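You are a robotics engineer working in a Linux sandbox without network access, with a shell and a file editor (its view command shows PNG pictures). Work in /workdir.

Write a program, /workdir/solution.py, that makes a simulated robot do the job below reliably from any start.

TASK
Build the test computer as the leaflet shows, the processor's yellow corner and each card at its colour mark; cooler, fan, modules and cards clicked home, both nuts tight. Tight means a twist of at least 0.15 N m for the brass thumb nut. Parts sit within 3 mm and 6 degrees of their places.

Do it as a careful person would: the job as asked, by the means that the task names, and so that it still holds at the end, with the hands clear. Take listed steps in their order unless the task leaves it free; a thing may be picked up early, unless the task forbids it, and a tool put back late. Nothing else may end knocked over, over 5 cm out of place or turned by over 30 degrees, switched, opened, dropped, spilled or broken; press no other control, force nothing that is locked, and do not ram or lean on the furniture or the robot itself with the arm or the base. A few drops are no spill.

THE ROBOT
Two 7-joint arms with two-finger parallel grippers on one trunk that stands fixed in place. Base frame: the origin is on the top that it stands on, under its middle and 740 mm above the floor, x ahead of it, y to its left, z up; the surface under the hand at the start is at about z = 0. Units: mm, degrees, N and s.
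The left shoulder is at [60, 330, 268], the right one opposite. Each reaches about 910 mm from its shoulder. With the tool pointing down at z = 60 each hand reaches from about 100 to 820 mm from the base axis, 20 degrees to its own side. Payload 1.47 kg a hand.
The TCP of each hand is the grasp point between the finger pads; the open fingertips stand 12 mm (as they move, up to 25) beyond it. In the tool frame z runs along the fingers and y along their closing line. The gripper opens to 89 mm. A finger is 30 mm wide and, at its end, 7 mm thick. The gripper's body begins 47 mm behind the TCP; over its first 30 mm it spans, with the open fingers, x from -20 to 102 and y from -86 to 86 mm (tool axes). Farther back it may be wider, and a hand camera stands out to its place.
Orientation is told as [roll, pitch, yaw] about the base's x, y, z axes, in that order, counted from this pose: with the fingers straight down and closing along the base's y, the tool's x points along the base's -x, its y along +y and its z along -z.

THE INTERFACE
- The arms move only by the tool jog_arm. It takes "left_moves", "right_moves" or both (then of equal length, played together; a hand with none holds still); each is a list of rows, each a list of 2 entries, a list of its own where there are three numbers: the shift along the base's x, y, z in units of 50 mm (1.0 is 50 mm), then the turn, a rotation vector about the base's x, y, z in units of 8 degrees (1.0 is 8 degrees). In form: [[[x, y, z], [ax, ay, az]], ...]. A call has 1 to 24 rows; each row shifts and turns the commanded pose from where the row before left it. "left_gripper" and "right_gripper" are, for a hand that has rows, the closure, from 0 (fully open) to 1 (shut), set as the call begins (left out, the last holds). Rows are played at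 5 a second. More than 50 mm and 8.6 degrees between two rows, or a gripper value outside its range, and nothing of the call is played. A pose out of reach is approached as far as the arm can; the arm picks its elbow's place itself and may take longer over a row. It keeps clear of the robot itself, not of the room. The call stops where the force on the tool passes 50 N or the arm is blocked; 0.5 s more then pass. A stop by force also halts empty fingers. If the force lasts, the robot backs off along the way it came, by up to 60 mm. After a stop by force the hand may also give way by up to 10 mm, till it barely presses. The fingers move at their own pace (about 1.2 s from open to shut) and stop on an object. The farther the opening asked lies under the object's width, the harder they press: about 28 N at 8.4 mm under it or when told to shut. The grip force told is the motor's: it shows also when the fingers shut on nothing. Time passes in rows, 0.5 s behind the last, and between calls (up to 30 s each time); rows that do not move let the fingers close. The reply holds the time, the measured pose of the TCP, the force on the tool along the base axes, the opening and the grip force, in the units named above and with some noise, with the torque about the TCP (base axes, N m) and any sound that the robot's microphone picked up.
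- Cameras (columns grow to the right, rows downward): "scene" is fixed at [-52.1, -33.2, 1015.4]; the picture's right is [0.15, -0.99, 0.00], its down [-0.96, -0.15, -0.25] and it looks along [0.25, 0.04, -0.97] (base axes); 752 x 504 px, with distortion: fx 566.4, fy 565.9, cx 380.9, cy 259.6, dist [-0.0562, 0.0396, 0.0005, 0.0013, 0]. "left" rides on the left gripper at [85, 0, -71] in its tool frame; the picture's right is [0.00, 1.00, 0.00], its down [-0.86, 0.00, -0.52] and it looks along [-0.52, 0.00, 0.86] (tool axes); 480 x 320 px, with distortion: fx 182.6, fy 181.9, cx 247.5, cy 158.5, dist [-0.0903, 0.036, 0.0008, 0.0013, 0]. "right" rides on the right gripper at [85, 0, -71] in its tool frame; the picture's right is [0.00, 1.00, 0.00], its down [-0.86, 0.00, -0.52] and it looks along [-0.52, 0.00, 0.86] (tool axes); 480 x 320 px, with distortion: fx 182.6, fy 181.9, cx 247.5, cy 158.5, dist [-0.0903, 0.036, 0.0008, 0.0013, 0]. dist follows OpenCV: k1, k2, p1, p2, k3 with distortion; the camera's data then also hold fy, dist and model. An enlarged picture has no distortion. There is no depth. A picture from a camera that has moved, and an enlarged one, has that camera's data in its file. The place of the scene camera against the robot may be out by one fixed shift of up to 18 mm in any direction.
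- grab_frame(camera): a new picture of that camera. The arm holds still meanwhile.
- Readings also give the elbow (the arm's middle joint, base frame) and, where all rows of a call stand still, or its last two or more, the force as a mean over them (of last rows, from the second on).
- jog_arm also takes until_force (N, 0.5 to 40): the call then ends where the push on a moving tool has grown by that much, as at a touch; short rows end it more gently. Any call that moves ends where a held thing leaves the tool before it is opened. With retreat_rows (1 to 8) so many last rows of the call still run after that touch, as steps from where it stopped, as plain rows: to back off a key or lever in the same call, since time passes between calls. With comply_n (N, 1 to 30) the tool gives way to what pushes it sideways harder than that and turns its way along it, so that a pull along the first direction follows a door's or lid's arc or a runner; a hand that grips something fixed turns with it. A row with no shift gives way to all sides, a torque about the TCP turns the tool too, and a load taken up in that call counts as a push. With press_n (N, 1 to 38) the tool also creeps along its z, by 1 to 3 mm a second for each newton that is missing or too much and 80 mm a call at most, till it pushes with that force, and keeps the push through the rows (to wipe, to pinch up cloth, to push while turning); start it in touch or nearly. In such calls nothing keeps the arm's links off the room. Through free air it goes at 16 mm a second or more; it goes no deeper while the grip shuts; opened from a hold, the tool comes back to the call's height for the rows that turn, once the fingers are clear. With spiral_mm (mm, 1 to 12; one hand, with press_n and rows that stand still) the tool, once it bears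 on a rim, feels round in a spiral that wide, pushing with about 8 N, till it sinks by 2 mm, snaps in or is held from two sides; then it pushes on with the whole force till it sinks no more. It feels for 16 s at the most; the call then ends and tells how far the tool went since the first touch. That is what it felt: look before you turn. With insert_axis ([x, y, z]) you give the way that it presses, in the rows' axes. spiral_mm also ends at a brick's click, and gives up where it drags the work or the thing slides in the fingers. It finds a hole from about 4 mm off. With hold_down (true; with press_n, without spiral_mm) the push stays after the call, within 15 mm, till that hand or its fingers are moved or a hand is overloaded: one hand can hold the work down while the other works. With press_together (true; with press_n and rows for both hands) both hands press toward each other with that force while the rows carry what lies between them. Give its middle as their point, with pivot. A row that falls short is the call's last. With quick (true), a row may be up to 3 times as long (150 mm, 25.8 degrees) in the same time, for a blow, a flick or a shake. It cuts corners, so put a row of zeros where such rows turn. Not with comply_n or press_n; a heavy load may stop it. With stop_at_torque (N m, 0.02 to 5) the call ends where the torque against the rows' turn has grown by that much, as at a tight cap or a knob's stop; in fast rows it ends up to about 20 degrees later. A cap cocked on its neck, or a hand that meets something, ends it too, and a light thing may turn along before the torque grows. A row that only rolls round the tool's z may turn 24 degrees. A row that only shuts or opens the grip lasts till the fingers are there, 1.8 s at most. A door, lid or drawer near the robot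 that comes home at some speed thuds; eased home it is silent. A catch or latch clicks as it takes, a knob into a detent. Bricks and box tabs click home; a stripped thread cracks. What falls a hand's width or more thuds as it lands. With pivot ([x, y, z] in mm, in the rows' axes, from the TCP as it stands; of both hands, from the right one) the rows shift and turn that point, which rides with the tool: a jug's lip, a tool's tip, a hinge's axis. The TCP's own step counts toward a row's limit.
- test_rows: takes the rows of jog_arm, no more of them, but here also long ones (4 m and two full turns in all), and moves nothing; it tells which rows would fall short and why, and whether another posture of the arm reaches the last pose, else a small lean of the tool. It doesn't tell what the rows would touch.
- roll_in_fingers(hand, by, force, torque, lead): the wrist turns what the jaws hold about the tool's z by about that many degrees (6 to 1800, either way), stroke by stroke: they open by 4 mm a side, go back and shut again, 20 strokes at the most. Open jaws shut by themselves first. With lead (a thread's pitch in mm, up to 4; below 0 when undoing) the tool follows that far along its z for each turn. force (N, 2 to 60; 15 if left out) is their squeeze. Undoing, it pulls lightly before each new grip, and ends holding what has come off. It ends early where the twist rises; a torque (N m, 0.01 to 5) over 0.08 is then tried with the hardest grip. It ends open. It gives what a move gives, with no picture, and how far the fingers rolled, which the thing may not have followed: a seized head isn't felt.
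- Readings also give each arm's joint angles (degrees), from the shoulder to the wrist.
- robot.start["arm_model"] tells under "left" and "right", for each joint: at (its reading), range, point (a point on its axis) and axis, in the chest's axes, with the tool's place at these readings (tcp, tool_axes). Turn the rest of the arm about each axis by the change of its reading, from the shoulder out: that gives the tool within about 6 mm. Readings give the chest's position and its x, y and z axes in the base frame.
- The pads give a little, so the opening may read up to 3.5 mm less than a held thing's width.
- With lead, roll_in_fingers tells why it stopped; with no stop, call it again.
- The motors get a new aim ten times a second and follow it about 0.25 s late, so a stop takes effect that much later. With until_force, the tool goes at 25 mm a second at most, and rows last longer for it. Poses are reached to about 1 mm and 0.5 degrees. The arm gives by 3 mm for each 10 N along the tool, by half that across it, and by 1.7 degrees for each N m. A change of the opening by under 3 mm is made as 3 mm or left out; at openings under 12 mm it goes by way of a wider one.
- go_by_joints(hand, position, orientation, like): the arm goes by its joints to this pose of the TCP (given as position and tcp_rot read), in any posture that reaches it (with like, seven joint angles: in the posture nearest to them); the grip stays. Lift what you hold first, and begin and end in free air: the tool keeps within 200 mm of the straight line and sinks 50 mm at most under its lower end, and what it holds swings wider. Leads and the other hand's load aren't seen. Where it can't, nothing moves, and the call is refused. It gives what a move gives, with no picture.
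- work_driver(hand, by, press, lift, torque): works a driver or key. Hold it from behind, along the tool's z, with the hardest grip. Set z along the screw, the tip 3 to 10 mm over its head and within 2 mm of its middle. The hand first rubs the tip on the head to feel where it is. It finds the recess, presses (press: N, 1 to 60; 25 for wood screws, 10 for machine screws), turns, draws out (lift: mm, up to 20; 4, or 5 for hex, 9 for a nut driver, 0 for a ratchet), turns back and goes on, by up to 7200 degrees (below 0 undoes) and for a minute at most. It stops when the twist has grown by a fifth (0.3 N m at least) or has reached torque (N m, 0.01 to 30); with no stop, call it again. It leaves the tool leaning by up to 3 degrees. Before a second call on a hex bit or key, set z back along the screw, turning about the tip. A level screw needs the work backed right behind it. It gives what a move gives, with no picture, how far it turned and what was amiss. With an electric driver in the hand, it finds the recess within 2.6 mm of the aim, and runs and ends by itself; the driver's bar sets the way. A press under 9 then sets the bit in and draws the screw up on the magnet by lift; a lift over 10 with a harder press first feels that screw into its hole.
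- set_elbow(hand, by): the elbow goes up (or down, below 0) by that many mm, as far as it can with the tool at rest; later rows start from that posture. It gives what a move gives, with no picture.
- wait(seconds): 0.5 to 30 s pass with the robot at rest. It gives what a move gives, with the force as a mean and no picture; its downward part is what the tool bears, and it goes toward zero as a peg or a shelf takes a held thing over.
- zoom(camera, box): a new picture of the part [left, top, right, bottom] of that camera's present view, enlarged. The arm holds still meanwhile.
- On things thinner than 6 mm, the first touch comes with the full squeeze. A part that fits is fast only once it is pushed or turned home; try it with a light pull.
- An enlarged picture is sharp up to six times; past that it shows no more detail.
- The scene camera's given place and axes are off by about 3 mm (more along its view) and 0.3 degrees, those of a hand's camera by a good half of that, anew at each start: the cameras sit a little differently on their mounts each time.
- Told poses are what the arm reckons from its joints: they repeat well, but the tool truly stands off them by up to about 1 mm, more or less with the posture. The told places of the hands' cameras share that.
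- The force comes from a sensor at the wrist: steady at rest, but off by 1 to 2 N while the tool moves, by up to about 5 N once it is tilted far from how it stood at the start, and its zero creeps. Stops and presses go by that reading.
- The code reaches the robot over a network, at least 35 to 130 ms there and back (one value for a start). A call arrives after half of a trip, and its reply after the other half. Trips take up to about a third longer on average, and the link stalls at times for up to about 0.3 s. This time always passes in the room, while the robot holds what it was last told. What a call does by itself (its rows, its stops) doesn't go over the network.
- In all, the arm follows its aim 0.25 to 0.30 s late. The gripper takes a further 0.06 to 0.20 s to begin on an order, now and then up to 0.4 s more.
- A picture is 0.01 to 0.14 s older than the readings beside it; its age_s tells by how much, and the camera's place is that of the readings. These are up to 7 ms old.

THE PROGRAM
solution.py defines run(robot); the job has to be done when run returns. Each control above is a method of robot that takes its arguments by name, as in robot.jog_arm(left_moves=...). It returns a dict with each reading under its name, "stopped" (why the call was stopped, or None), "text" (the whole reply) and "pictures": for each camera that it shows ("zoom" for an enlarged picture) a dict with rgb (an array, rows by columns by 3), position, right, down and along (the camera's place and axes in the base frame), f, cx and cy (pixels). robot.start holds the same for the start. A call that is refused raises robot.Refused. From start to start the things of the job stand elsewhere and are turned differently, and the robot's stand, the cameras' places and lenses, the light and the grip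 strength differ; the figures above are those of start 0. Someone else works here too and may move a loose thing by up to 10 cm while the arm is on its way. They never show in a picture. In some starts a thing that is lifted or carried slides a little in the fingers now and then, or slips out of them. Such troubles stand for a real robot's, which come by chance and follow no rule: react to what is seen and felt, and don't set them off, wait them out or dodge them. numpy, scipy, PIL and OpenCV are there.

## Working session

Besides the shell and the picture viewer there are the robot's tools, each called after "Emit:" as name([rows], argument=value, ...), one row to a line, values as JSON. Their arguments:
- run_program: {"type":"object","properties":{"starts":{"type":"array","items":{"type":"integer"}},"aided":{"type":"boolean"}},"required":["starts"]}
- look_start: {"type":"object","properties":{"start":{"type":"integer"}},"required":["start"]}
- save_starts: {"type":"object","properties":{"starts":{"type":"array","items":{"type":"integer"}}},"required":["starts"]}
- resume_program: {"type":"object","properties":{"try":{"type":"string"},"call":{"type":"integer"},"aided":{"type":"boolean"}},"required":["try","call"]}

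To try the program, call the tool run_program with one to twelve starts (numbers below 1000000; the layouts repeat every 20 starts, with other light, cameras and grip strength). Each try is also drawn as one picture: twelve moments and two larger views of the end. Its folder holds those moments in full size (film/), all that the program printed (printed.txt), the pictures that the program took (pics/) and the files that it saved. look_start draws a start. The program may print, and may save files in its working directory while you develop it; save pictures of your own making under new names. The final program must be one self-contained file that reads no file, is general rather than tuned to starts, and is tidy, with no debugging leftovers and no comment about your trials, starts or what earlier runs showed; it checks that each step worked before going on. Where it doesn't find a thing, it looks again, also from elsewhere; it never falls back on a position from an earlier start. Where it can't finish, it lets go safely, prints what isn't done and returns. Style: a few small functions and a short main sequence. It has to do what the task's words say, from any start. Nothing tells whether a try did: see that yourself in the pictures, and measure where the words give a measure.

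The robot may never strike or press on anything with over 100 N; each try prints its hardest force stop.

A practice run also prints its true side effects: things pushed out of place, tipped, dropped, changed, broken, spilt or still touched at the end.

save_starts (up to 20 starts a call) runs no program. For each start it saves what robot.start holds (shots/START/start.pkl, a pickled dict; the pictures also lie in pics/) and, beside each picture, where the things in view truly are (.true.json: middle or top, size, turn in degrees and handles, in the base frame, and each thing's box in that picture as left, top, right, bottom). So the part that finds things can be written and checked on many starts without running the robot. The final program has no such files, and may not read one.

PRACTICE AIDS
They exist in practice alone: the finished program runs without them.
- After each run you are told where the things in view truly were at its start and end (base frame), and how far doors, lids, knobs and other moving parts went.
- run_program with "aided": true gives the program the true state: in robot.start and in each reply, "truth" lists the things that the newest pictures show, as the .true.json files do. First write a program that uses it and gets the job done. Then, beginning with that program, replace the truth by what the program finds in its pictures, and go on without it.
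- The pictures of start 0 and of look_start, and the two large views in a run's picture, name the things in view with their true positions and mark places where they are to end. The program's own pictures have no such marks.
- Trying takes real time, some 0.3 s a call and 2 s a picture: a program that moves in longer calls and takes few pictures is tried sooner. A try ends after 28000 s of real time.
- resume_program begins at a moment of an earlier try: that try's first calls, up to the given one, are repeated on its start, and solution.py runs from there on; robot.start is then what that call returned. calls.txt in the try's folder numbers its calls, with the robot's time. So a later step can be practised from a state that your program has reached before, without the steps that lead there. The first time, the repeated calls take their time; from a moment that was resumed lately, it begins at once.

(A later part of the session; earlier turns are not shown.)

```bash
cd /workdir; cat src/d_vision.py src/e_motion.py
```

```text
# ---------------------------------------------------------------- seeing

def facing(edges, sight):
    """For edges seen along these lines: whether the left face shows, and whether the edge stands out."""
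    along, left, right = ((edges[:, k:k + 3] * sight).sum(1) for k in (3, 6, 9))
    grazed = (np.abs(along) > 0.97) | (right == 0) & (left < 0.2)
    return left > 1e-6, ((left > 1e-6) != (right > 1e-6)) & ~grazed


class View:
    """An enlarged picture with its camera, and the hand that hides part of it."""

    def __init__(self, picture, camera, hand):
        self.rgb = picture['rgb'].astype(np.float32)
        self.f, self.centre = picture['f'], np.array([picture['cx'], picture['cy']])
        self.camera, self.eye, self.hand = camera, camera[:3, 3], hand

    def move(self, change):
        self.camera = change @ self.camera
        self.eye = self.camera[:3, 3]

    def project(self, points):
        local = (points - self.eye) @ self.camera[:3, :3]
        return local[..., :2] / np.maximum(local[..., 2:], 1) * self.f + self.centre

    def ground(self, spots, height):
        """Where the rays through these spots of the picture come down to this height."""
        rays = (spots - self.centre) / self.f @ self.camera[:3, :2].T + self.camera[:3, 2]
        return self.eye + rays * (height - self.eye[2]) / np.minimum(rays[..., 2:], -0.01)

    def cover(self, solids, margin):
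        """A mask of the solids in the picture, grown by so many pixels."""
        mask = np.zeros(self.rgb.shape[:2], np.uint8)
        for pose, boxes in solids:
            for row in boxes:
                corners = apply(pose, skin([row], 1e4))
                if ((corners - self.eye) @ self.camera[:3, 2]).min() > 20:
                    cv2.fillConvexPoly(mask, cv2.convexHull(np.rint(self.project(corners)).astype(np.int32)), 1)
        grow = cv2.dilate if margin > 0 else cv2.erode
        return grow(mask, np.ones((3, 3)), iterations=abs(margin)) > 0

    def colours(self, points):
        u, v = np.rint(self.project(points)).astype(int).clip(0, np.array(self.rgb.shape[1::-1]) - 1).T
        return self.rgb[v, u]

    def shows(self, points, solids):
        spots = self.project(points)
        shown = ((spots > 3) & (spots < np.array(self.rgb.shape[1::-1]) - 4)).all(1)
        shown[shown] = ~hidden_by(solids + self.hand, self.eye, points[shown])
        return shown

    def edges(self, shape, pose, solids):
        """The shape's edges that show here: their points, their normals in the picture, and their signs."""
        points = apply(pose, shape.edges[:, :3])
        sight = unit(apply(inv(pose), self.eye) - shape.edges[:, :3])
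        left, keep = facing(shape.edges, sight)
        keep[keep] = self.shows(points[keep], solids + [(pose, shape.boxes)])
        rows, points = shape.edges[keep], points[keep]
        along = unit(self.project(points + rows[:, 3:6] @ pose[:3, :3].T * 0.1) - self.project(points))
        return rows[:, :3], along[:, ::-1] * (1, -1), rows[:, 12] * np.where(left[keep], 1, -1)

    def nearest_edges(self, spots, normals, signs, reach):
        """For each spot, how far along its normal the picture has a matching edge, and whether it has one."""
        steps = np.arange(-np.ceil(reach) - 3, np.ceil(reach) + 3.1, 0.5)
        sideways = normals[:, None, None, ::-1] * (1, -1) * np.arange(-2, 3)[:, None]
        grid = (spots[:, None, None] + normals[:, None, None] * steps[:, None, None] + sideways).astype(np.float32)
        strips = cv2.remap(self.rgb, grid.reshape(len(spots), -1, 2), None, cv2.INTER_LINEAR,
                           borderMode=cv2.BORDER_REPLICATE).reshape(*grid.shape[:3], 3)
        slopes = 2 * gaussian_filter1d(strips, 1.5, axis=1, order=1)
        slope = slopes.mean(2)
        strength = np.linalg.norm(slope, axis=2) * (slope.sum(2) * signs[:, None] >= 0)
        ragged = np.linalg.norm(slopes.std(2), axis=2)
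        peaks = (strength >= np.roll(strength, 1, 1)) & (strength > np.roll(strength, -1, 1))
        peaks &= (np.abs(steps) <= reach + 0.25) & (strength > FAINT) & (strength > 2 * ragged)
        best = (peaks * np.sqrt(strength) * np.exp(-(steps / reach) ** 2)).argmax(1).clip(1, len(steps) - 2)
        rows = np.arange(len(spots))
        before, at, after = (strength[rows, best + k] for k in (-1, 0, 1))
        return steps[best] + 0.25 * (before - after) / np.minimum(before - 2 * at + after, -1e-6), peaks[rows, best]


FAINT = 3.0
SURE = 0.4    # the share of a thing's edges that must show where it is taken to be
Match = namedtuple('Match', 'pose share least')    # least: the share among those that run in the worst direction
TURNS = np.concatenate([(Rotation.from_euler('z', yaw, degrees=True) * Rotation.create_group('O')).as_matrix()
                        for yaw in range(0, 90, 9)] + [Rotation.random(2500, random_state=0).as_matrix()])


def edge_maps(rgb):
    """Four layers that tell, whatever the contrast, which way the picture's edges run and which side is brighter."""
    smooth = cv2.GaussianBlur(rgb, (0, 0), 0.7)
    gx, gy = cv2.Sobel(smooth, -1, 1, 0) / 8, cv2.Sobel(smooth, -1, 0, 1) / 8
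    xx, xy, yy = (gx * gx).sum(2), (gx * gy).sum(2), (gy * gy).sum(2)
    scale = 2 * cv2.GaussianBlur(xx + yy, (0, 0), 1.6) + FAINT ** 2
    root = np.sqrt(3 * scale)
    return np.dstack([(xx - yy) / scale, 2 * xy / scale, gx.sum(2) / root, gy.sum(2) / root])


def edge_weights(normals, signs):
    """What each of those layers should hold at edges with these normals."""
    x, y = normals.T
    return np.c_[np.c_[x * x - y * y, 2 * x * y] * (signs == 0)[:, None], normals * signs[:, None]].astype(np.float32)


def placed(poses, points):
    return points @ poses[:, :3, :3].transpose(0, 2, 1) + poses[:, None, :3, 3]


class Guess:
    """A pose and how far it may be out: shifts along and turns about the axes of a pivot."""

    def __init__(self, pose, pivot, doubt):
        self.pose, self.pivot, self.doubt = pose, pivot, np.array(doubt, float)

    def changed(self, changes):
        moves = np.tile(np.eye(4), (len(changes), 1, 1))
        moves[:, :3, :3] = Rotation.from_rotvec(changes[:, 3:], degrees=True).as_matrix()
        moves[:, :3, 3] = changes[:, :3]
        return self.pivot @ moves @ (inv(self.pivot) @ self.pose)


def search(shape, views, guess, solids):
    """The change of the guess that lays the shape's edges best on the pictures' edges."""
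    random, doubt, cues = np.random.default_rng(0), guess.doubt, []
    for view in views:
        points, normals, signs = view.edges(shape, guess.pose, solids)
        some = random.permutation(len(points))[:160]
        pixels = view.f / np.linalg.norm(apply(guess.pose, shape.middle) - view.eye)
        cues.append((view, edge_maps(view.rgb), points[some], edge_weights(normals, signs)[some], pixels))
    leaders, count = np.zeros((1, 6)), max(sum(len(cue[2]) for cue in cues), 1)
    for spread in (1, 0.45, 0.2, 0.1, 0.05):
        changes = np.r_[leaders, random.choice(leaders, 2500) + random.normal(size=(2500, 6)) * doubt * spread]
        poses, scores = guess.changed(changes), np.zeros(len(changes))
        for view, maps, points, weights, pixels in cues:
            blur = max(0.5, 0.2 * spread * doubt[:3].max() * pixels)
            u, v = np.rint(view.project(placed(poses, points))).astype(int).T
            layers = cv2.GaussianBlur(maps, (0, 0), blur)[v.clip(0, len(maps) - 1), u.clip(0, maps.shape[1] - 1)]
            scores += np.einsum('pnk,pk->n', layers, weights) * np.hypot(1, blur / 1.3) / count
        order = np.argsort(0.008 * ((changes / doubt) ** 2).sum(1) - scores)
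        leaders = changes[order[:round(10 + 50 * spread)]]
    return leaders[0]


def polish(shape, views, guess, solids, change):
    """Draws the shape's edges onto the nearest ones in the pictures; tells what it found."""
    stiffness = guess.doubt ** -2
    for reach in (3, 2, 1.5, 1.5):
        poses = guess.changed(change + np.r_[np.zeros((1, 6)), 0.01 * np.eye(6)])
        slopes, misses, seen = np.zeros((0, 6)), np.zeros(0), np.zeros(0, bool)
        for view in views:
            points, normals, signs = view.edges(shape, poses[0], solids)
            if len(points):
                spots = view.project(placed(poses, points))
                miss, found = view.nearest_edges(spots[0], normals, signs, reach)
                slopes = np.r_[slopes, ((spots[1:] - spots[0]) * normals).sum(2).T / 0.01]
                misses, seen = np.r_[misses, miss], np.r_[seen, found]
        step = np.zeros(6)
        for _ in range(5):
            weighted = slopes.T * seen / (1 + ((misses - slopes @ step) / (0.3 * reach)) ** 2) / (1 + len(seen) / 40)
            step = np.linalg.solve(weighted @ slopes + np.diag(stiffness), weighted @ misses - stiffness * change)
        change = change + step
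    seen &= np.abs(misses - slopes @ step) < 1
    shifts = slopes[:, :2]
    least = eigh(shifts[seen].T @ shifts[seen], shifts.T @ shifts + 10 * np.eye(2), eigvals_only=True)[0]
    return Match(guess.changed(change[None])[0], seen.sum() / max(len(seen), 25), least)


def fit(shape, views, guess, solids):
    starts = np.zeros(6), search(shape, views, guess, solids)
    return max((polish(shape, views, guess, solids, start) for start in starts), key=lambda match: match.share)


def contrast(view, shape, pose):
    """How little the colours within the shape's outline have in common with those round it, from 0 to 1."""
    logs = np.log(view.rgb + 30)
    colours = np.dstack([logs.mean(2) * 0.75 - 3.4, np.diff(logs)])
    hull = cv2.convexHull(np.rint(view.project(apply(pose, shape.hull))).astype(np.int32))
    outside = cv2.fillConvexPoly(np.ones(logs.shape[:2], np.uint8), hull, 0)
    away = cv2.distanceTransform(outside, cv2.DIST_L2, 3)
    regions = view.cover([(pose, shape.boxes)], -1), (away > 1.5) & (away < 2.5 + 0.1 * np.sqrt((outside == 0).sum()))
    counts = [np.histogramdd(colours[region], 24, [(-0.9, 0.9)] * 3)[0] / max(region.sum(), 1) for region in regions]
    return 1 - np.minimum(*(gaussian_filter(count, 0.6) for count in counts)).sum()


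def coarse_maps(view, blur):
    """The directions of the picture's edges, at a scale of so many pixels, with little regard to soft shadows."""
    logs = 180 * np.log(view.rgb + 30)
    maps = sum(edge_maps(cv2.GaussianBlur(picture, (0, 0), blur / 3) - 0.7 * cv2.GaussianBlur(picture, (0, 0), 3 * blur))
               for picture in (view.rgb, logs - logs.mean(2, keepdims=True)))
    return cv2.GaussianBlur(maps[..., :2], (0, 0), 0.8 * blur)


def likely_poses(shape, view, place, reach):
    """For standing, leaning, lying and overturned, the poses within reach of the place that suit the picture best."""
    pixels = view.f / np.linalg.norm(place - view.eye)
    blur = max(shape.radius * pixels / 16, 1)
    maps, steps = coarse_maps(view, blur), np.arange(-reach * pixels, reach * pixels, 1.5 * blur)
    shifts = np.stack(np.meshgrid(steps, steps), -1).reshape(-1, 2)
    edges, found = np.random.default_rng(0).permutation(shape.edges)[:300], []
    for turn in TURNS:
        rows = edges[facing(edges, unit((view.eye - place) @ turn + shape.middle - edges[:, :3]))[1]]
        points = (rows[:, :3] - shape.middle) @ turn.T + place
        spots = view.project(points)
        x, y = unit(view.project(points + rows[:, 3:6] @ turn.T * 0.1) - spots).T
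        ways = np.c_[y * y - x * x, -2 * x * y]
        ways /= 1 + ways @ ways.mean(0, keepdims=True).T    # rare directions count for more
        layers = cv2.remap(maps, (spots + shifts[:, None]).astype(np.float32), None, cv2.INTER_NEAREST)
        scores = layers.reshape(len(shifts), -1) @ ways.ravel() / np.sqrt((ways ** 2).sum() + 10)
        found.append((scores.max(), shifts[scores.argmax()], turn))
    found.sort(key=lambda entry: -entry[0])
    for low, high in itertools.pairwise((0, 5, 30, 75, 105, 175, 181)):
        taken = []
        for _, shift, turn in found:
            axes = turn[:, 2] if shape is NUT else turn
            if low <= tilt_of(turn) < high and len(taken) < 4 and all(np.abs(axes - old).max() > 0.3 for old in taken):
                taken.append(axes)
                pose = frame(view.ground(view.project(place) + shift, place[2]) - turn @ shape.middle)
                pose[:3, :3] = turn
                yield pose


# ---------------------------------------------------------------- moving

CEILING = 128    # nothing on the table but the leaflet reaches this height
OPEN = 89
TOO_TIGHT = -4   # the least margin that an arm can work with
TABLE = (np.eye(4), box((-300, 900), (-900, 900), (-100, 0))[None])
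LOW_AIR = (np.eye(4), box((-300, 900), (-900, 900), (-100, CEILING))[None])
STILL = [[0, 0, 0], [0, 0, 0]]


def camera_of(picture):
    camera = frame(picture['position'])
    camera[:3, :3] = np.c_[picture['right'], picture['down'], picture['along']]
    return camera


def above(tool, part=None, place=None):
    """The tool's pose at the height where it, and a part at this place in it, hang clear of everything."""
    points = np.r_[skin(hand_boxes(18), 200), apply(place, part.shape.skin) if part else np.zeros((0, 3))]
    return raised(tool, CEILING + 15 - apply(tool, points)[:, 2].min())


class Arm:
    def __init__(self, robot, side, room):
        self.robot, self.side, self.room = robot, side, room
        self.chain, self.sounds = Chain(robot.start, side), ''
        self.read(robot.start)
        self.pose[:3, :3] = self.chain.tcp[:3, :3]
        self.aim, self.lens = self.pose, robot.start['pictures'][side]
        self.told_mount = self.mount = inv(self.pose) @ camera_of(self.lens)

    def read(self, reply):
        self.reply, self.gap = reply, reply[self.side + '_finger_gap']
        self.sounds += ''.join(line for line in reply['text'].splitlines() if line.startswith('heard'))
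        self.joints = np.array(reply[self.side + '_joint angles'])
        self.force = np.array(reply[self.side + '_contact_force'])
        turn = Rotation.from_euler('xyz', reply[self.side + '_tcp_rot'], degrees=True)
        self.pose = frame(reply[self.side + '_position'], turn.as_rotvec(degrees=True)) @ DOWN

    def call(self, control, **arguments):
        self.read(getattr(self.robot, control)(**arguments))
        return self.reply['stopped']

    def play(self, rows, gap=None, **options):
        if gap is not None:
            options[self.side + '_gripper'] = float(np.clip(1 - gap / OPEN, 0, 1))
        return self.call('jog_arm', **{self.side + '_moves': rows}, **options)

    def jog(self, goal, pace=30, **options):
        """Goes straight to the goal, pace mm to a row; tells why it stopped, if it did."""
        shift, turn = goal[:3, 3] - self.aim[:3, 3], turn_between(self.aim, goal)
        count = int(np.clip(max(np.linalg.norm(shift) / pace, np.linalg.norm(turn) / 6) + 1, 1, 22))
        stopped = self.play([[list(shift / count / 50), list(turn / count / 8)]] * count + [STILL] * 2, **options)
        self.aim = self.pose if stopped else goal
        return stopped

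    def glide(self, goal, pace=30, within=1.2, **options):
        """Goes straight to the goal, and corrects till the hand is within so many mm of it."""
        for _ in range(5):
            if self.jog(goal, pace, **options):
                raise Trouble(f'the {self.side} hand met something')
            miss = np.linalg.norm(self.pose[:3, 3] - goal[:3, 3])
            if miss < within and np.linalg.norm(turn_between(self.pose, goal)) < 0.5:
                return
            self.aim = self.pose
        if miss > within + 1.5:
            raise Trouble(f'the {self.side} hand was held up')

    def touch(self, goal, force=4):
        """Goes slowly toward the goal till something pushes back; tells how far above the goal it ended."""
        self.jog(goal, 2, until_force=force)
        return self.pose[2, 3] - goal[2, 3]

    def spin(self, centre, angle, pace, sink=0, **options):
        """Sets the grip if asked, then turns about an upright axis, pace degrees to a row, sinking by so many mm."""
        count = int(np.ceil(abs(angle) / pace))
        rows = [STILL] * 3 + [[[0, 0, -sink / count / 50], [0, 0, angle / count / 8]]] * count + [STILL] * 2
        stopped = self.play(rows, pivot=list(centre - self.aim[:3, 3]), **options)
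        self.aim = self.pose if stopped else upright(*(centre - sink * UP), angle) @ frame(-centre) @ self.aim
        return stopped

    def rise(self):
        """Goes straight up, gently at first, till the fingers and what they hold are clear of everything."""
        top = above(self.aim, self.load(), self.load() and self.load().place)
        if top[2, 3] > self.aim[2, 3] + 5:
            self.jog(backed(self.aim, min(20, top[2, 3] - self.aim[2, 3])), 6)
            self.glide(frame(self.aim[:3, 3] * (1, 1, 0) - top[:3, 3] * (1, 1, 0)) @ top, within=3)

    def grip(self, gap):
        self.play([STILL] * int(4 + abs(gap - self.gap) / 12), gap)

    def bear_down(self, force, floor, rock=0):
        """Pushes down, ever harder up to this force, till a click is heard or the hand is at the floor.

        The hand rocks by so many mm along its x. The push slants toward the shoulder, since the loaded arm bends
        away from it, and gives way to what pushes it sideways. It ends early if the hand skids. The push stays.
        """
        start, unloaded, push = self.pose[:3, 3], self.force, np.zeros(3)
        inward = unit((self.chain.points[0] - start) * (1, 1, 0))
        swing = np.diff(np.sin(np.linspace(0, 2 * np.pi, 9)))[:, None] * rock * unit(self.pose[:3, 0] * (1, 1, 0))
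        while push[2] < force and self.pose[2, 3] > floor and not self.clicked():
            shift = 3 * (0.4 * inward - UP) + 0.35 * push * (1, 1, 0)
            stopped = self.play([[list(row / 50), [0, 0, 0]] for row in shift / 8 + swing] + [STILL] * 2)
            self.aim, push = self.pose if stopped else frame(shift) @ self.aim, self.force - unloaded
            if stopped or np.linalg.norm((self.pose[:3, 3] - start)[:2]) > 4:
                return

    def ease(self):
        """Takes the strain off the hand where it stands."""
        self.jog(self.pose, 3)

    def clicked(self):
        return max(self.sounds.rfind('snap'), self.sounds.rfind('click')) > self.sounds.rfind('pop')

    def load(self):
        return next((thing for thing in self.room.things if thing.base is self), None)

    def margins(self, joints, solids):
        """How much room each posture leaves the arm, in mm beyond what it needs."""
        chain, other = self.chain, self.room.other(self)
        balls, links = chain.balls(joints), (chain.owner > 0) & (chain.owner < 6)
        return np.min([chain.own_clearance(balls) - 15, 3 * (chain.slack(joints) - 4),
                       ball_gaps(balls, chain.radii, other.chain.balls(other.joints[None]), chain.radii) - 15,
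                       (balls[..., 1] - chain.radii).min(1) - WALL_Y,
                       (distance_to(solids, balls[:, links]) - chain.radii[links]).min(1) - 10], 0)

    def follow(self, joints, poses):
        """Where these postures end as the hand goes through the poses, and their least margins on the way."""
        margins, solids = np.full(len(joints), 35.), [TABLE, STAND, self.room.leaflet] + self.room.solids()[:1]
        for pose in poses:
            joints, reached = self.chain.solve(pose, joints, 10)
            bent = np.minimum(joints[:, 3] - 35, joints[:, 5] - 15)
            margins = np.min([margins, self.margins(joints, solids), 2 * bent, np.where(reached, 35, -1e3)], 0)
        return joints, margins

    def posture_for(self, poses):
        """The posture at the first pose from which the hand best goes through the others, and its margin."""
        joints = self.chain.postures(poses[-1])
        if not len(joints):
            return None, -1e3
        joints, margins = self.follow(joints, poses[::-1])
        best = (margins - 0.04 * np.abs(joints[:, 2]) - 0.01 * np.abs(joints - self.joints).sum(1)).argmax()
        return joints[best], margins[best]

    def route(self, posture):
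        """Postures on the way to this one, between which the joints can turn evenly without touching anything."""
        load, solids = self.load(), [LOW_AIR, self.room.leaflet]
        points = skin(hand_boxes(self.gap), 60)
        if load:
            points = np.r_[points, apply(load.place, skin(load.shape.boxes, 60))]

        def room_along(*stops):
            path = np.concatenate([np.linspace(a, b, int(np.abs(b - a).max() / 6) + 2) for a, b in zip(stops, stops[1:])])
            room = np.minimum(self.margins(path, solids), distance_to(solids, placed(self.chain.tools(path), points)).min(1))
            return room.min() - min(room[0] - 2, room[-1] - 2, 8)

        if room_along(self.joints, posture) >= 0:
            return [posture]
        random = np.random.default_rng(0)
        for spread in np.linspace(5, 45, 240):
            middle = np.linspace(self.joints, posture, 3 + (spread > 15))[1:-1]
            stops = middle + (0, -0.5 * spread, 0, -0.5 * spread, 0, 0, 0) + random.normal(size=middle.shape) * spread * 0.6
            if self.margins(stops, solids).min() > 8 and room_along(self.joints, *stops, posture) >= 0:
                return [*stops, posture]
        raise Trouble(f'the {self.side} arm has no free way')

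    def travel(self, posture, goal):
        """Goes through the free air above the work to this posture, which has the hand at the goal."""
        stops, steps = [self.joints] + self.route(posture), []
        for a, b in zip(stops, stops[1:]):
            steps.extend(np.linspace(a, b, int((np.abs(b - a) / (60, 40, 60, 40, 60, 40, 150)).max()) + 2)[1:])
        for like, pose in zip(steps, [*self.chain.tools(np.array(steps))[:-1], goal]):
            angles = Rotation.from_matrix((pose @ DOWN)[:3, :3]).as_euler('xyz', degrees=True)
            stopped = self.call('go_by_joints', hand=self.side, position=list(pose[:3, 3]), orientation=list(angles),
                                like=list(like))
            self.aim = self.pose if stopped else pose
            if stopped:
                raise Trouble(f'the {self.side} arm was stopped on its way')

    def go(self, goal):
        posture, margin = self.posture_for([goal])
        if margin < 0:
            raise Trouble(f'the {self.side} arm cannot get there')
        self.travel(posture, goal)

    def park(self):
        place = upright(345, -350 * self.chain.mirror, 500, 180) @ DOWN
        if np.abs(self.aim - place).max() > 1e-6:
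            self.go(place)

    def look(self, point, span):
        """An enlarged picture that shows about span mm to either side of the point."""
        x, y, depth = apply(inv(self.pose @ self.mount), point)
        half = np.clip(self.lens['f'] * span / depth, 27, 159) * np.array([1.5, 1])
        bend = 1 - 0.06 * min((x * x + y * y) / depth ** 2, 1)
        middle = np.array([x, y]) / depth * bend * self.lens['f'] + (self.lens['cx'], self.lens['cy'])
        middle = np.clip(middle, half, (480, 320) - half)
        picture = self.robot.zoom(camera=self.side, box=[*(middle - half), *(middle + half)])['pictures']['zoom']
        self.pose = camera_of(picture) @ inv(self.told_mount)
        return View(picture, self.pose @ self.mount, [(self.pose, hand_boxes(self.gap))])

    def look_twice(self, point, *spans):
        """For each span, two views of the point from either side of where the hand is."""
        pairs = [[self.aim @ frame((0, aside, 0)) for aside in pair] for pair in ((-25, 25), (-40, 0), (40, 0))]
        views = []
        for pose in max(pairs, key=lambda pair: min(self.follow(self.joints[None], pair)[1][0], 10)):
            self.glide(pose, within=3)
            views.append([self.look(point, span) for span in spans])
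        return list(zip(*views))

    def calibrate(self):
        """Finds the camera's true place on the hand from its view of the open fingers."""
        views = [self.look(apply(self.pose, (0, y, 0)), 22) for y in (-47, 47)]
        for view in views:
            view.hand = []
        seen, share, _ = fit(FINGERS, views, Guess(self.pose, self.pose, (2, 2, 2, 0.01, 0.01, 0.01)), [])
        if share > 0.7:
            self.mount = inv(seen) @ self.pose @ self.mount
```

```bash
cd /workdir; cat src/f_room.py src/g_finding.py
```

```text
# ---------------------------------------------------------------- the things of the job

NOWHERE = upright(0, 0, -2000)
STROKE = 120    # how far the wrist turns a nut at a time


class Thing:
    """A thing with its place on what carries it: another thing, a hand, or None for the room."""

    def __init__(self, name, shape, base=None, place=NOWHERE):
        self.name, self.shape, self.base, self.place = name, shape, base, place

    @property
    def pose(self):
        return self.place if self.base is None else self.base.pose @ self.place

    @property
    def middle(self):
        return apply(self.pose, self.shape.middle)

    @property
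    def found(self):
        return self.pose[2, 3] > -1000

    def set(self, pose, base):
        self.base, self.place = base, pose if base is None else inv(base.pose) @ pose


@dataclass
class Kind:
    shape: Shape
    width: float        # between the fingers
    tips: tuple         # heights on the part for the fingertips, the firmest first
    grip_yaws: tuple
    pitch: int          # how far the hand may lean about its closing line
    seat_yaws: tuple    # the turns in which it fits
    entry: float        # from first touching its seat to home
    force: float = 0    # the most that it may take to click home

    def __post_init__(self):
        self.is_board = self.width < 4
        self.opening = self.width + (17 if self.shape is CARD else 10)

    def grips(self):
        """The tool's poses in which the part can be fitted, each after its worth."""
        for tips, yaw, pitch in itertools.product(self.tips, self.grip_yaws, range(-self.pitch, self.pitch + 1, 10)):
            pads = upright(0, 0, tips + 13 * abs(np.sin(np.radians(pitch))), yaw) @ DOWN @ frame(turn=(0, pitch, 0))
            yield 80 - 0.5 * abs(pitch) - 20 * self.tips.index(tips), pads @ frame((0, 0, -fingertip(self.width)))


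KINDS = {'processor': Kind(PROCESSOR, 45, (-2.5, -0.5), (0, 180), 0, (0,), 6),
         'cooler': Kind(COOLER, 52, (3, 12), (0, 180), 20, (0, 180), 9, 30),
         'fan': Kind(FAN, 50, (1.5, 5), (0, 90, 180, 270), 20, (0, 90, 180, 270), 7.5, 30),
         'regulator': Kind(REGULATOR, 1.6, (-16, -9), (90, 270), 30, (0,), 7, 22),
         'memory module': Kind(MEMORY, 3.6, (-22, -17), (90, 270), 30, (-90, 90), 6, 22),
         'card': Kind(CARD, 1.6, (-19, -12), (90, 270), 30, (0,), 9, 22),
         'clamp bar': Kind(BAR, 14, (1,), (0, 180), 20, (0, 180), 19.5),
         'nut': Kind(NUT, 24, (1, 5.5), range(0, 360, 30), 0, range(0, 360, 30), 12)}


class Part(Thing):
    def __init__(self, kind, seat, holder=None, home=NOWHERE):
        super().__init__(kind, KINDS[kind].shape, holder, home)
        self.kind, self.seat, self.done, self.last_seen = KINDS[kind], seat, False, None

    def lose(self):
        self.last_seen = self.middle if self.found else self.last_seen
        self.set(NOWHERE, None)


class Room:
    def __init__(self, robot):
        self.robot, self.chassis = robot, Thing('chassis', CHASSIS)
        chips, cards = self.holders = Thing('chip holder', CHIP_HOLDER), Thing('card holder', CARD_HOLDER)
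        self.parts = [
            Part('processor', (*SOCKET, 24), chips, upright(-60, -10, 20)),
            Part('cooler', (*SOCKET, 28.5), chips, upright(-45, 62, 21)),
            Part('fan', (*SOCKET, 58.3), chips, upright(12, -10, 14)),
            Part('regulator', (*REGULATOR_SLOT, 59), chips, upright(70, 58, 54)),
            *(Part('memory module', (*slot, 48), chips, upright(-35, y, 43.3, -90))
              for slot, y in zip(MEMORY_SLOTS, (-66, -98))),
            *(Part('card', seat, cards, upright(x, -8.5, 84.3)) for seat, x in zip(CARD_SEATS, (-75, -30, 15))),
            Part('clamp bar', (*np.mean(STUDS, 0), 98.5), cards, upright(70, -3, 19, 90)),
            *(Part('nut', (*stud, 106.5)) for stud in STUDS)]
        self.things = [self.chassis, *self.holders, *self.parts]
        self.arms = [Arm(robot, side, self) for side in ('right', 'left')]
        self.marks, self.before = {}, {}    # the card seat for each colour; each hand's last wide view
        self.put_leaflet(420, 0)

    def put_leaflet(self, front, yaw):
        self.leaflet = upright(front, 0, 0, yaw) @ frame(turn=(0, 26, 0)), box((0, 200), (-330, 420), (0, 300))[None]

    def other(self, arm):
        return self.arms[arm is self.arms[0]]

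    def solids(self, *without):
        return [(thing.pose, thing.shape.boxes) for thing in self.things if thing.found and thing not in without]

    def hand_room(self, tool, gap, part):
        """How far a hand that has come down to this pose keeps from everything but the part."""
        boxes, way = hand_boxes(gap), [backed(tool, distance) for distance in (0, 15, 30, 50)]
        points = np.concatenate([apply(pose, skin(boxes, 12)) for pose in way[::2]])
        others = np.concatenate([apply(thing.pose, thing.shape.skin) for thing in self.things if thing is not part])
        others = others[(np.linalg.norm(others - tool[:3, 3], axis=1) < 170) & (others[:, 2] > points[:, 2].min() - 8)]
        solids = near(self.solids(part) + [TABLE, STAND, self.leaflet], tool[:3, 3], 200)
        return min(distance_to(solids, points).min(), distance_to([(pose, boxes) for pose in way], others).min(initial=99))


def approach(room, arm, part, pose, grip, turns=()):
    """How much room the arm has to hold the part at this pose, and to turn it so; and the posture to come from."""
    tool = pose @ grip
    way = [above(backed(tool, 50), part, inv(grip)), backed(tool, 50), tool]
    posture, margin = arm.posture_for(way + [pose @ upright(0, 0, 0, turn) @ grip for turn in turns])
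    if margin > TOO_TIGHT:
        margin = min(margin, 5 + 10 * room.hand_room(tool, part.kind.width + 10, part))
    return margin, posture


def best_seat(room, arm, part, grip):
    """The room that the arm has at the seat, the posture to come from, and the part's pose on the chassis."""
    best = -1e4, None, None
    for yaw in part.kind.seat_yaws:
        seat, turns = upright(*part.seat, yaw), (-STROKE / 2, -STROKE) if part.shape is NUT else ()
        margin, posture = approach(room, arm, part, room.chassis.pose @ seat, grip, turns)
        best = max(best, (margin, posture, seat), key=by_worth)
        if margin > 30:
            break
    return best


# ---------------------------------------------------------------- finding the things

MAP = np.dstack(np.mgrid[0:620:4, -600:600:4]).astype(float)    # places on the table
GREEN, BLUE = (100, 175), (185, 230)                            # hues
LIKELY = 0.1                                                    # how surely a loose part must be recognised


def measure(room, thing, views, doubt, pivot=None):
    """Corrects the thing's pose from the views; tells whether it was there."""
    pivot = frame(thing.middle) if pivot is None else pivot
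    match = fit(thing.shape, views, Guess(thing.pose, pivot, doubt), room.solids(thing))
    if match.share > SURE:
        thing.set(match.pose, thing.base)
    return match.share > SURE


def measure_waiting(room, part, views, doubt):
    """Measures a part that waits to be picked. A board leans in its slot; its pose is the one it has when upright."""
    if not part.kind.is_board or part.base is None:
        return measure(room, part, views, (doubt, doubt, 0.3, 0.3, 0.3, doubt))
    foot = upright(0, 0, part.shape.skin[:, 2].min() + 3)
    found = measure(room, part, views, (doubt / 1.5, doubt / 1.5, 0.3, 0.2, 3, doubt / 3), part.pose @ foot)
    leaning = part.pose @ foot
    part.set(upright(*leaning[:3, 3], yaw_of(leaning)) @ inv(foot), part.base)
    return found


def overlook(room):
    """Parks the arms and takes a wide view from each."""
    for arm in sorted(room.arms, key=lambda arm: arm.pose[1, 3] * arm.chain.mirror):
        arm.park()
    return {arm: arm.look((300, -170 * arm.chain.mirror, 0), 290) for arm in room.arms}


def nearest_first(room, point):
    return sorted(room.arms, key=lambda arm: np.linalg.norm(arm.pose[:3, 3] - point))


def balanced(view):
    """The view's picture without its colour cast, taking the table for grey."""
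    return (view.rgb * 128 / np.median(view.rgb, (0, 1))).astype(np.float32)


def has_hue(rgb, hues):
    hue, saturation, _ = cv2.split(cv2.cvtColor(rgb, cv2.COLOR_RGB2HSV))
    return (hues[0] < hue) & (hue < hues[1]) & (saturation > 0.15)


def mapped(view, picture, height):
    """A picture of the view laid out on the map, as if all that it shows were at this height."""
    spots = view.project(np.dstack([MAP, np.full(MAP.shape[:2], height)])).astype(np.float32)
    return cv2.remap(picture.astype(np.float32), spots, None, cv2.INTER_LINEAR)


def rectangles(views, hues, plate, count):
    """Poses in which a plate, given as a box, best covers what has these hues."""
    mask = np.max([mapped(view, has_hue(balanced(view), hues), plate[2] + plate[5]) for view in views], 0)
    around, scores = np.dstack(np.mgrid[-180:181:4, -180:181:4]), []
    for yaw in range(0, 180, 3):
        out = (np.abs(around @ upright(0, 0, 0, yaw)[:2, :2]) - plate[3:5]).max(2)
        scores.append(cv2.filter2D(mask, -1, 2. * (out < 0) - (out < 12), borderType=cv2.BORDER_CONSTANT))
    scores = np.array(scores)
    for _ in range(count):
        turn, *cell = np.unravel_index(scores.argmax(), scores.shape)
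        scores[:, np.linalg.norm(MAP - MAP[*cell], axis=2) < 170] = 0
        for quarter in range(4):
            yield upright(*MAP[*cell], 0, 3 * turn + 90 * quarter) @ frame(-plate[:3] * (1, 1, 0))


def locate(room, thing, wide):
    """Finds the chassis or a holder, where it was or else by its colour; gives the view that shows it."""
    def check(doubt):
        view = nearest_first(room, thing.middle)[0].look(thing.pose[:3, 3], 170)
        return measure(room, thing, [view], doubt) and measure(room, thing, [view], (1, 1, 0.3, 0.1, 0.1, 0.5))

    if thing.found and check((3, 3, 0.3, 0.1, 0.1, 1.5)):
        return
    loaded = Shape(thing.shape.boxes, [thing.shape.edges] + [
        turned(part.shape.edges[::3], part.place) for part in room.parts if part.base is thing])
    plate = (GREEN, CHASSIS.boxes[1], 1) if thing is room.chassis else (BLUE, thing.shape.boxes[0], 2)
    matches = [fit(loaded, [wide[nearest_first(room, pose[:3, 3])[0]]], Guess(pose, pose, (6, 6, 0.3, 0.1, 0.1, 3)), [])
               for pose in rectangles(wide.values(), *plate)]
    thing.place = max(matches, key=lambda match: match.share).pose
    if not check((3, 3, 0.3, 0.1, 0.1, 1.5)):
        thing.place = NOWHERE
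        raise Trouble(f'the {thing.name} is not to be seen')


def sharp(view):
    """Where the view has clear edges."""
    smooth = np.log(cv2.GaussianBlur(balanced(view), (0, 0), 0.8) + 20)
    return cv2.morphologyEx(smooth, cv2.MORPH_GRADIENT, np.ones((3, 3))).max(2) > 0.2


def locate_leaflet(room, wide):
    """Takes the nearest long edge across the far side of the table for the leaflet's foot."""
    edges = np.max([mapped(view, sharp(view) & ~view.cover(room.solids(), 6), 0) for view in wide.values()], 0)
    points, lines = MAP[(edges > 0.3) & (MAP[..., 0] > 360)], [(600, 0, 0)]
    for yaw in range(-10, 11):
        counts = np.bincount((points @ (1, np.tan(np.radians(yaw))) // 4).astype(int))
        lines += [(4 * k, yaw, counts[k]) for k in np.flatnonzero(counts > 45)[:3]]
    nearest = min(lines)[0]
    room.put_leaflet(*max((line for line in lines if line[0] < nearest + 30), key=lambda line: line[2] - line[0] / 2)[:2])


def main_colour(views, points, solids):
    """Which of red, green and blue (0, 1 or 2) the points show most."""
    colours = np.concatenate([view.colours(points[view.shows(points, solids)]) for view in views])
    if len(colours) < 3:
        raise Trouble('a colour is not to be seen')
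    return np.median(colours - colours.mean(1, keepdims=True), 0).argmax()


def read_marks(room):
    middles = [apply(room.chassis.pose, (*mark.mean(0), 15.5)) for mark in MARKS]
    views = [arm.look(middles[1], 150) for arm in room.arms]
    for view in views:
        seen = fit(CHASSIS, [view], Guess(room.chassis.pose, room.chassis.pose, (3, 3, 0.3, 0.1, 0.1, 0.5)), [])
        view.move(room.chassis.pose @ inv(seen.pose))
    spread = np.c_[np.r_[circle(0, 0, 2), circle(0, 0, 4)], np.zeros(24)]
    marks = {main_colour(views, middle + spread, room.solids()): seat for middle, seat in zip(middles, CARD_SEATS)}
    if len(marks) < 3:
        raise Trouble('the colour marks cannot be told apart')
    room.marks = marks


def changes(view, before):
    """Where the view differs from an earlier one from about the same place."""
    spots = np.dstack(np.meshgrid(*map(np.arange, view.rgb.shape[1::-1])))
    source = before.project(view.ground(spots, 15)).astype(np.float32)
    now, then = (np.log(cv2.GaussianBlur(rgb, (0, 0), 0.7) + 30) for rgb in (
        balanced(view), cv2.remap(balanced(before), source, None, cv2.INTER_LINEAR, borderMode=cv2.BORDER_REPLICATE)))
    return np.maximum(now - cv2.dilate(then, np.ones((3, 3))), cv2.erode(then, np.ones((3, 3))) - now).max(2) > 0.15


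def unexplained(room, view, before):
    """Where the view shows something that is not accounted for."""
    odd = sharp(view) & ~view.cover(room.solids() + COLUMNS + [STAND, room.leaflet], 3)
    for holder in room.holders:
        bare = view.cover([(holder.pose, holder.shape.boxes[:1])], -3) & ~view.cover(room.solids(holder), 5)
        odd |= bare & ~has_hue(cv2.GaussianBlur(balanced(view), (0, 0), 1), BLUE)
    if before:
        odd |= changes(view, before) & view.cover(room.solids(), 3)
    filled = cv2.morphologyEx(odd.astype(np.uint8), cv2.MORPH_CLOSE, np.ones((5, 5)))
    return cv2.morphologyEx(filled, cv2.MORPH_OPEN, np.ones((5, 5)))


def suspects(room, view, before):
    """The places and radii of the things in the view that are not accounted for."""
    blobs = cv2.dilate(unexplained(room, view, before), np.ones((7, 7)))
    for contour in cv2.findContours(blobs, cv2.RETR_EXTERNAL, cv2.CHAIN_APPROX_SIMPLE)[0]:
        middle, radius = cv2.minEnclosingCircle(view.ground(contour[:, 0], 15)[:, :2].astype(np.float32))
        if 0 < middle[0] < 600 and abs(middle[1]) < 520:
            yield np.r_[middle, 15], radius - 6


def recognise(room, part, views, place):
    """How surely the part lies near the place, in any way, from 0 to 1; and its likeliest pose."""
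    shape, solids, slack = part.shape, room.solids(part), 1 + part.shape.radius / 15

    def refit(pose, views):
        pivot = frame(apply(pose, shape.middle) - views[0].eye) @ views[0].camera
        pose, share, least = fit(shape, views, Guess(pose, pivot, (slack, slack, 6, 7, 7, 7)), solids)
        usual = 1 if tilt_of(pose) < 25 or shape is NUT else 0.85
        return usual * (share + least) / 2 * np.mean([contrast(view, shape, pose) for view in views]) ** 2, pose

    rough = sorted((refit(pose, views[:1]) for pose in likely_poses(shape, views[0], place, 5 + 7 * slack)), key=by_worth)
    return max((refit(pose, views) for _, pose in rough[-8:]), key=by_worth)


def put_at_rest(room, part, pose, view):
    """Takes this for the loose part's pose: on what lies under it, and the right way round of those that look alike."""
    middle = apply(pose, part.shape.middle)
    if part.shape is BAR and tilt_of(pose) > 90:
        pose = pose @ frame((0, 0, 8), (180, 0, 0))
    if tilt_of(pose) < 7:
        pose = upright(*middle, yaw_of(pose)) @ frame(-part.shape.middle)
    points, away = apply(pose, part.shape.hull), unit(middle - view.eye)
    steps, solids = np.arange(-12, 12, 0.25), near(room.solids(part) + [TABLE], middle, part.shape.radius + 15)
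    gaps = np.array([distance_to(solids, points + step * away).min() for step in steps])
    part.set(frame(steps[(np.abs(gaps) + 0.1 * np.abs(steps)).argmin()] * away) @ pose, None)
    if part.shape is NUT:
        part.place = part.pose @ upright(0, 0, 0, np.degrees(np.arctan2(pose[2, 1], pose[2, 0])))
    if part.shape is PROCESSOR and tilt_of(pose) < 60:
        part.place = part.pose @ upright(0, 0, 0, 90 * yellow_corner(part, view))


def yellow_corner(part, view):
    """By how many quarter turns the processor's yellow corner is off the one where it is taken to be."""
    patch = np.c_[circle(-17.3, -17.3, 1.2), np.full(12, 2.6)]
    corners = [view.colours(apply(part.pose @ upright(0, 0, 0, 90 * k), patch)) for k in range(4)]
    return np.argmax([np.median(colours[:, 1] - colours[:, 2]) for colours in corners])


def search_from(room, part, wide, before):
    """Looks closer at what these wide views show, the likeliest first; tells whether the part is there."""
    last, places = room.holders[0].middle if part.last_seen is None else part.last_seen, []
    for arm, view in wide.items():
        for place, radius in suspects(room, view, before.get(arm)):
            size = np.exp(-abs(np.log(max(radius, 1) / part.shape.radius)))
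            far = np.linalg.norm(place - last) / 2 + np.linalg.norm(place - view.eye)
            if size > 0.35:
                places.append((far - 400 * size, min(1.5 * size, 1), arm, place))
    best = LIKELY, None, None
    for _, size, arm, place in sorted(places, key=by_worth)[:8]:
        view = arm.look(place, max(85, part.shape.radius + 25))
        worth, pose = recognise(room, part, [view], place)
        best = max(best, (worth * size, pose, view), key=by_worth)
        if best[0] > 0.35:
            break
    if best[2]:
        put_at_rest(room, part, *best[1:])
    return part.found


def search_elsewhere(room, part):
    """Looks for the part from other places than where the arms are parked."""
    for arm, (x, y) in itertools.product(room.arms, ((300, 0), (380, -200), (380, 200), (480, -60))):
        try:
            arm.go(upright(x, y * arm.chain.mirror, 420, 180) @ DOWN)
        except Trouble:
            continue
        found = search_from(room, part, {arm: arm.look(arm.pose[:3, 3] * (0.85, 1, 0), 290)}, {})
        arm.park()
        if found:
            return
    raise Trouble('it is not to be seen')


def survey(room):
    """Finds the chassis, the holders, the leaflet and the parts that wait to be fitted."""
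    for arm in room.arms:
        if arm.mount is arm.told_mount and arm.gap > OPEN - 1:
            arm.calibrate()
    wide = overlook(room)
    for thing in room.chassis, *room.holders:
        locate(room, thing, wide)
    locate_leaflet(room, wide)
    if not room.marks:
        read_marks(room)
    waiting = [part for part in room.parts if part.base not in (room.chassis, *room.arms)]
    for part in waiting:
        if not part.found or not any(is_there(room, arm, part) for arm in nearest_first(room, part.middle)):
            part.lose()
    for part in sorted(waiting, key=lambda part: (part.shape is NUT, part.shape is COOLER)):
        if not part.found:
            search_from(room, part, wide, room.before)


def is_there(room, arm, part):
    view = arm.look(part.middle, max(85, part.shape.radius + 25))
    if not measure_waiting(room, part, [view], 3):
        return False
    if part.shape is PROCESSOR and yellow_corner(part, view):
        put_at_rest(room, part, part.pose, view)
    return True


def inspect(room, part):
    """Finds out from close by just how a loose part lies."""
    def choices():
        for arm, yaw, back in itertools.product(room.arms, range(0, 360, 45), (30, -40)):
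            hover = upright(*part.middle[:2], 175 + part.shape.radius, yaw) @ DOWN @ frame((back, 0, 0))
            posture, margin = arm.posture_for([hover])
            yield margin + back / 10 - np.abs(hover - arm.pose)[:2].sum() / 100, arm, hover, posture

    worth, arm, hover, posture = max(choices(), key=by_worth)
    if worth < -20:
        raise Trouble('it is out of reach')
    arm.travel(posture, hover)
    arm.grip(OPEN)
    views, = arm.look_twice(part.middle, part.shape.radius + 30)
    worth, pose = recognise(room, part, views, part.middle)
    if worth < LIKELY:
        raise Trouble('it is not where it was')
    put_at_rest(room, part, pose, views[0])
```

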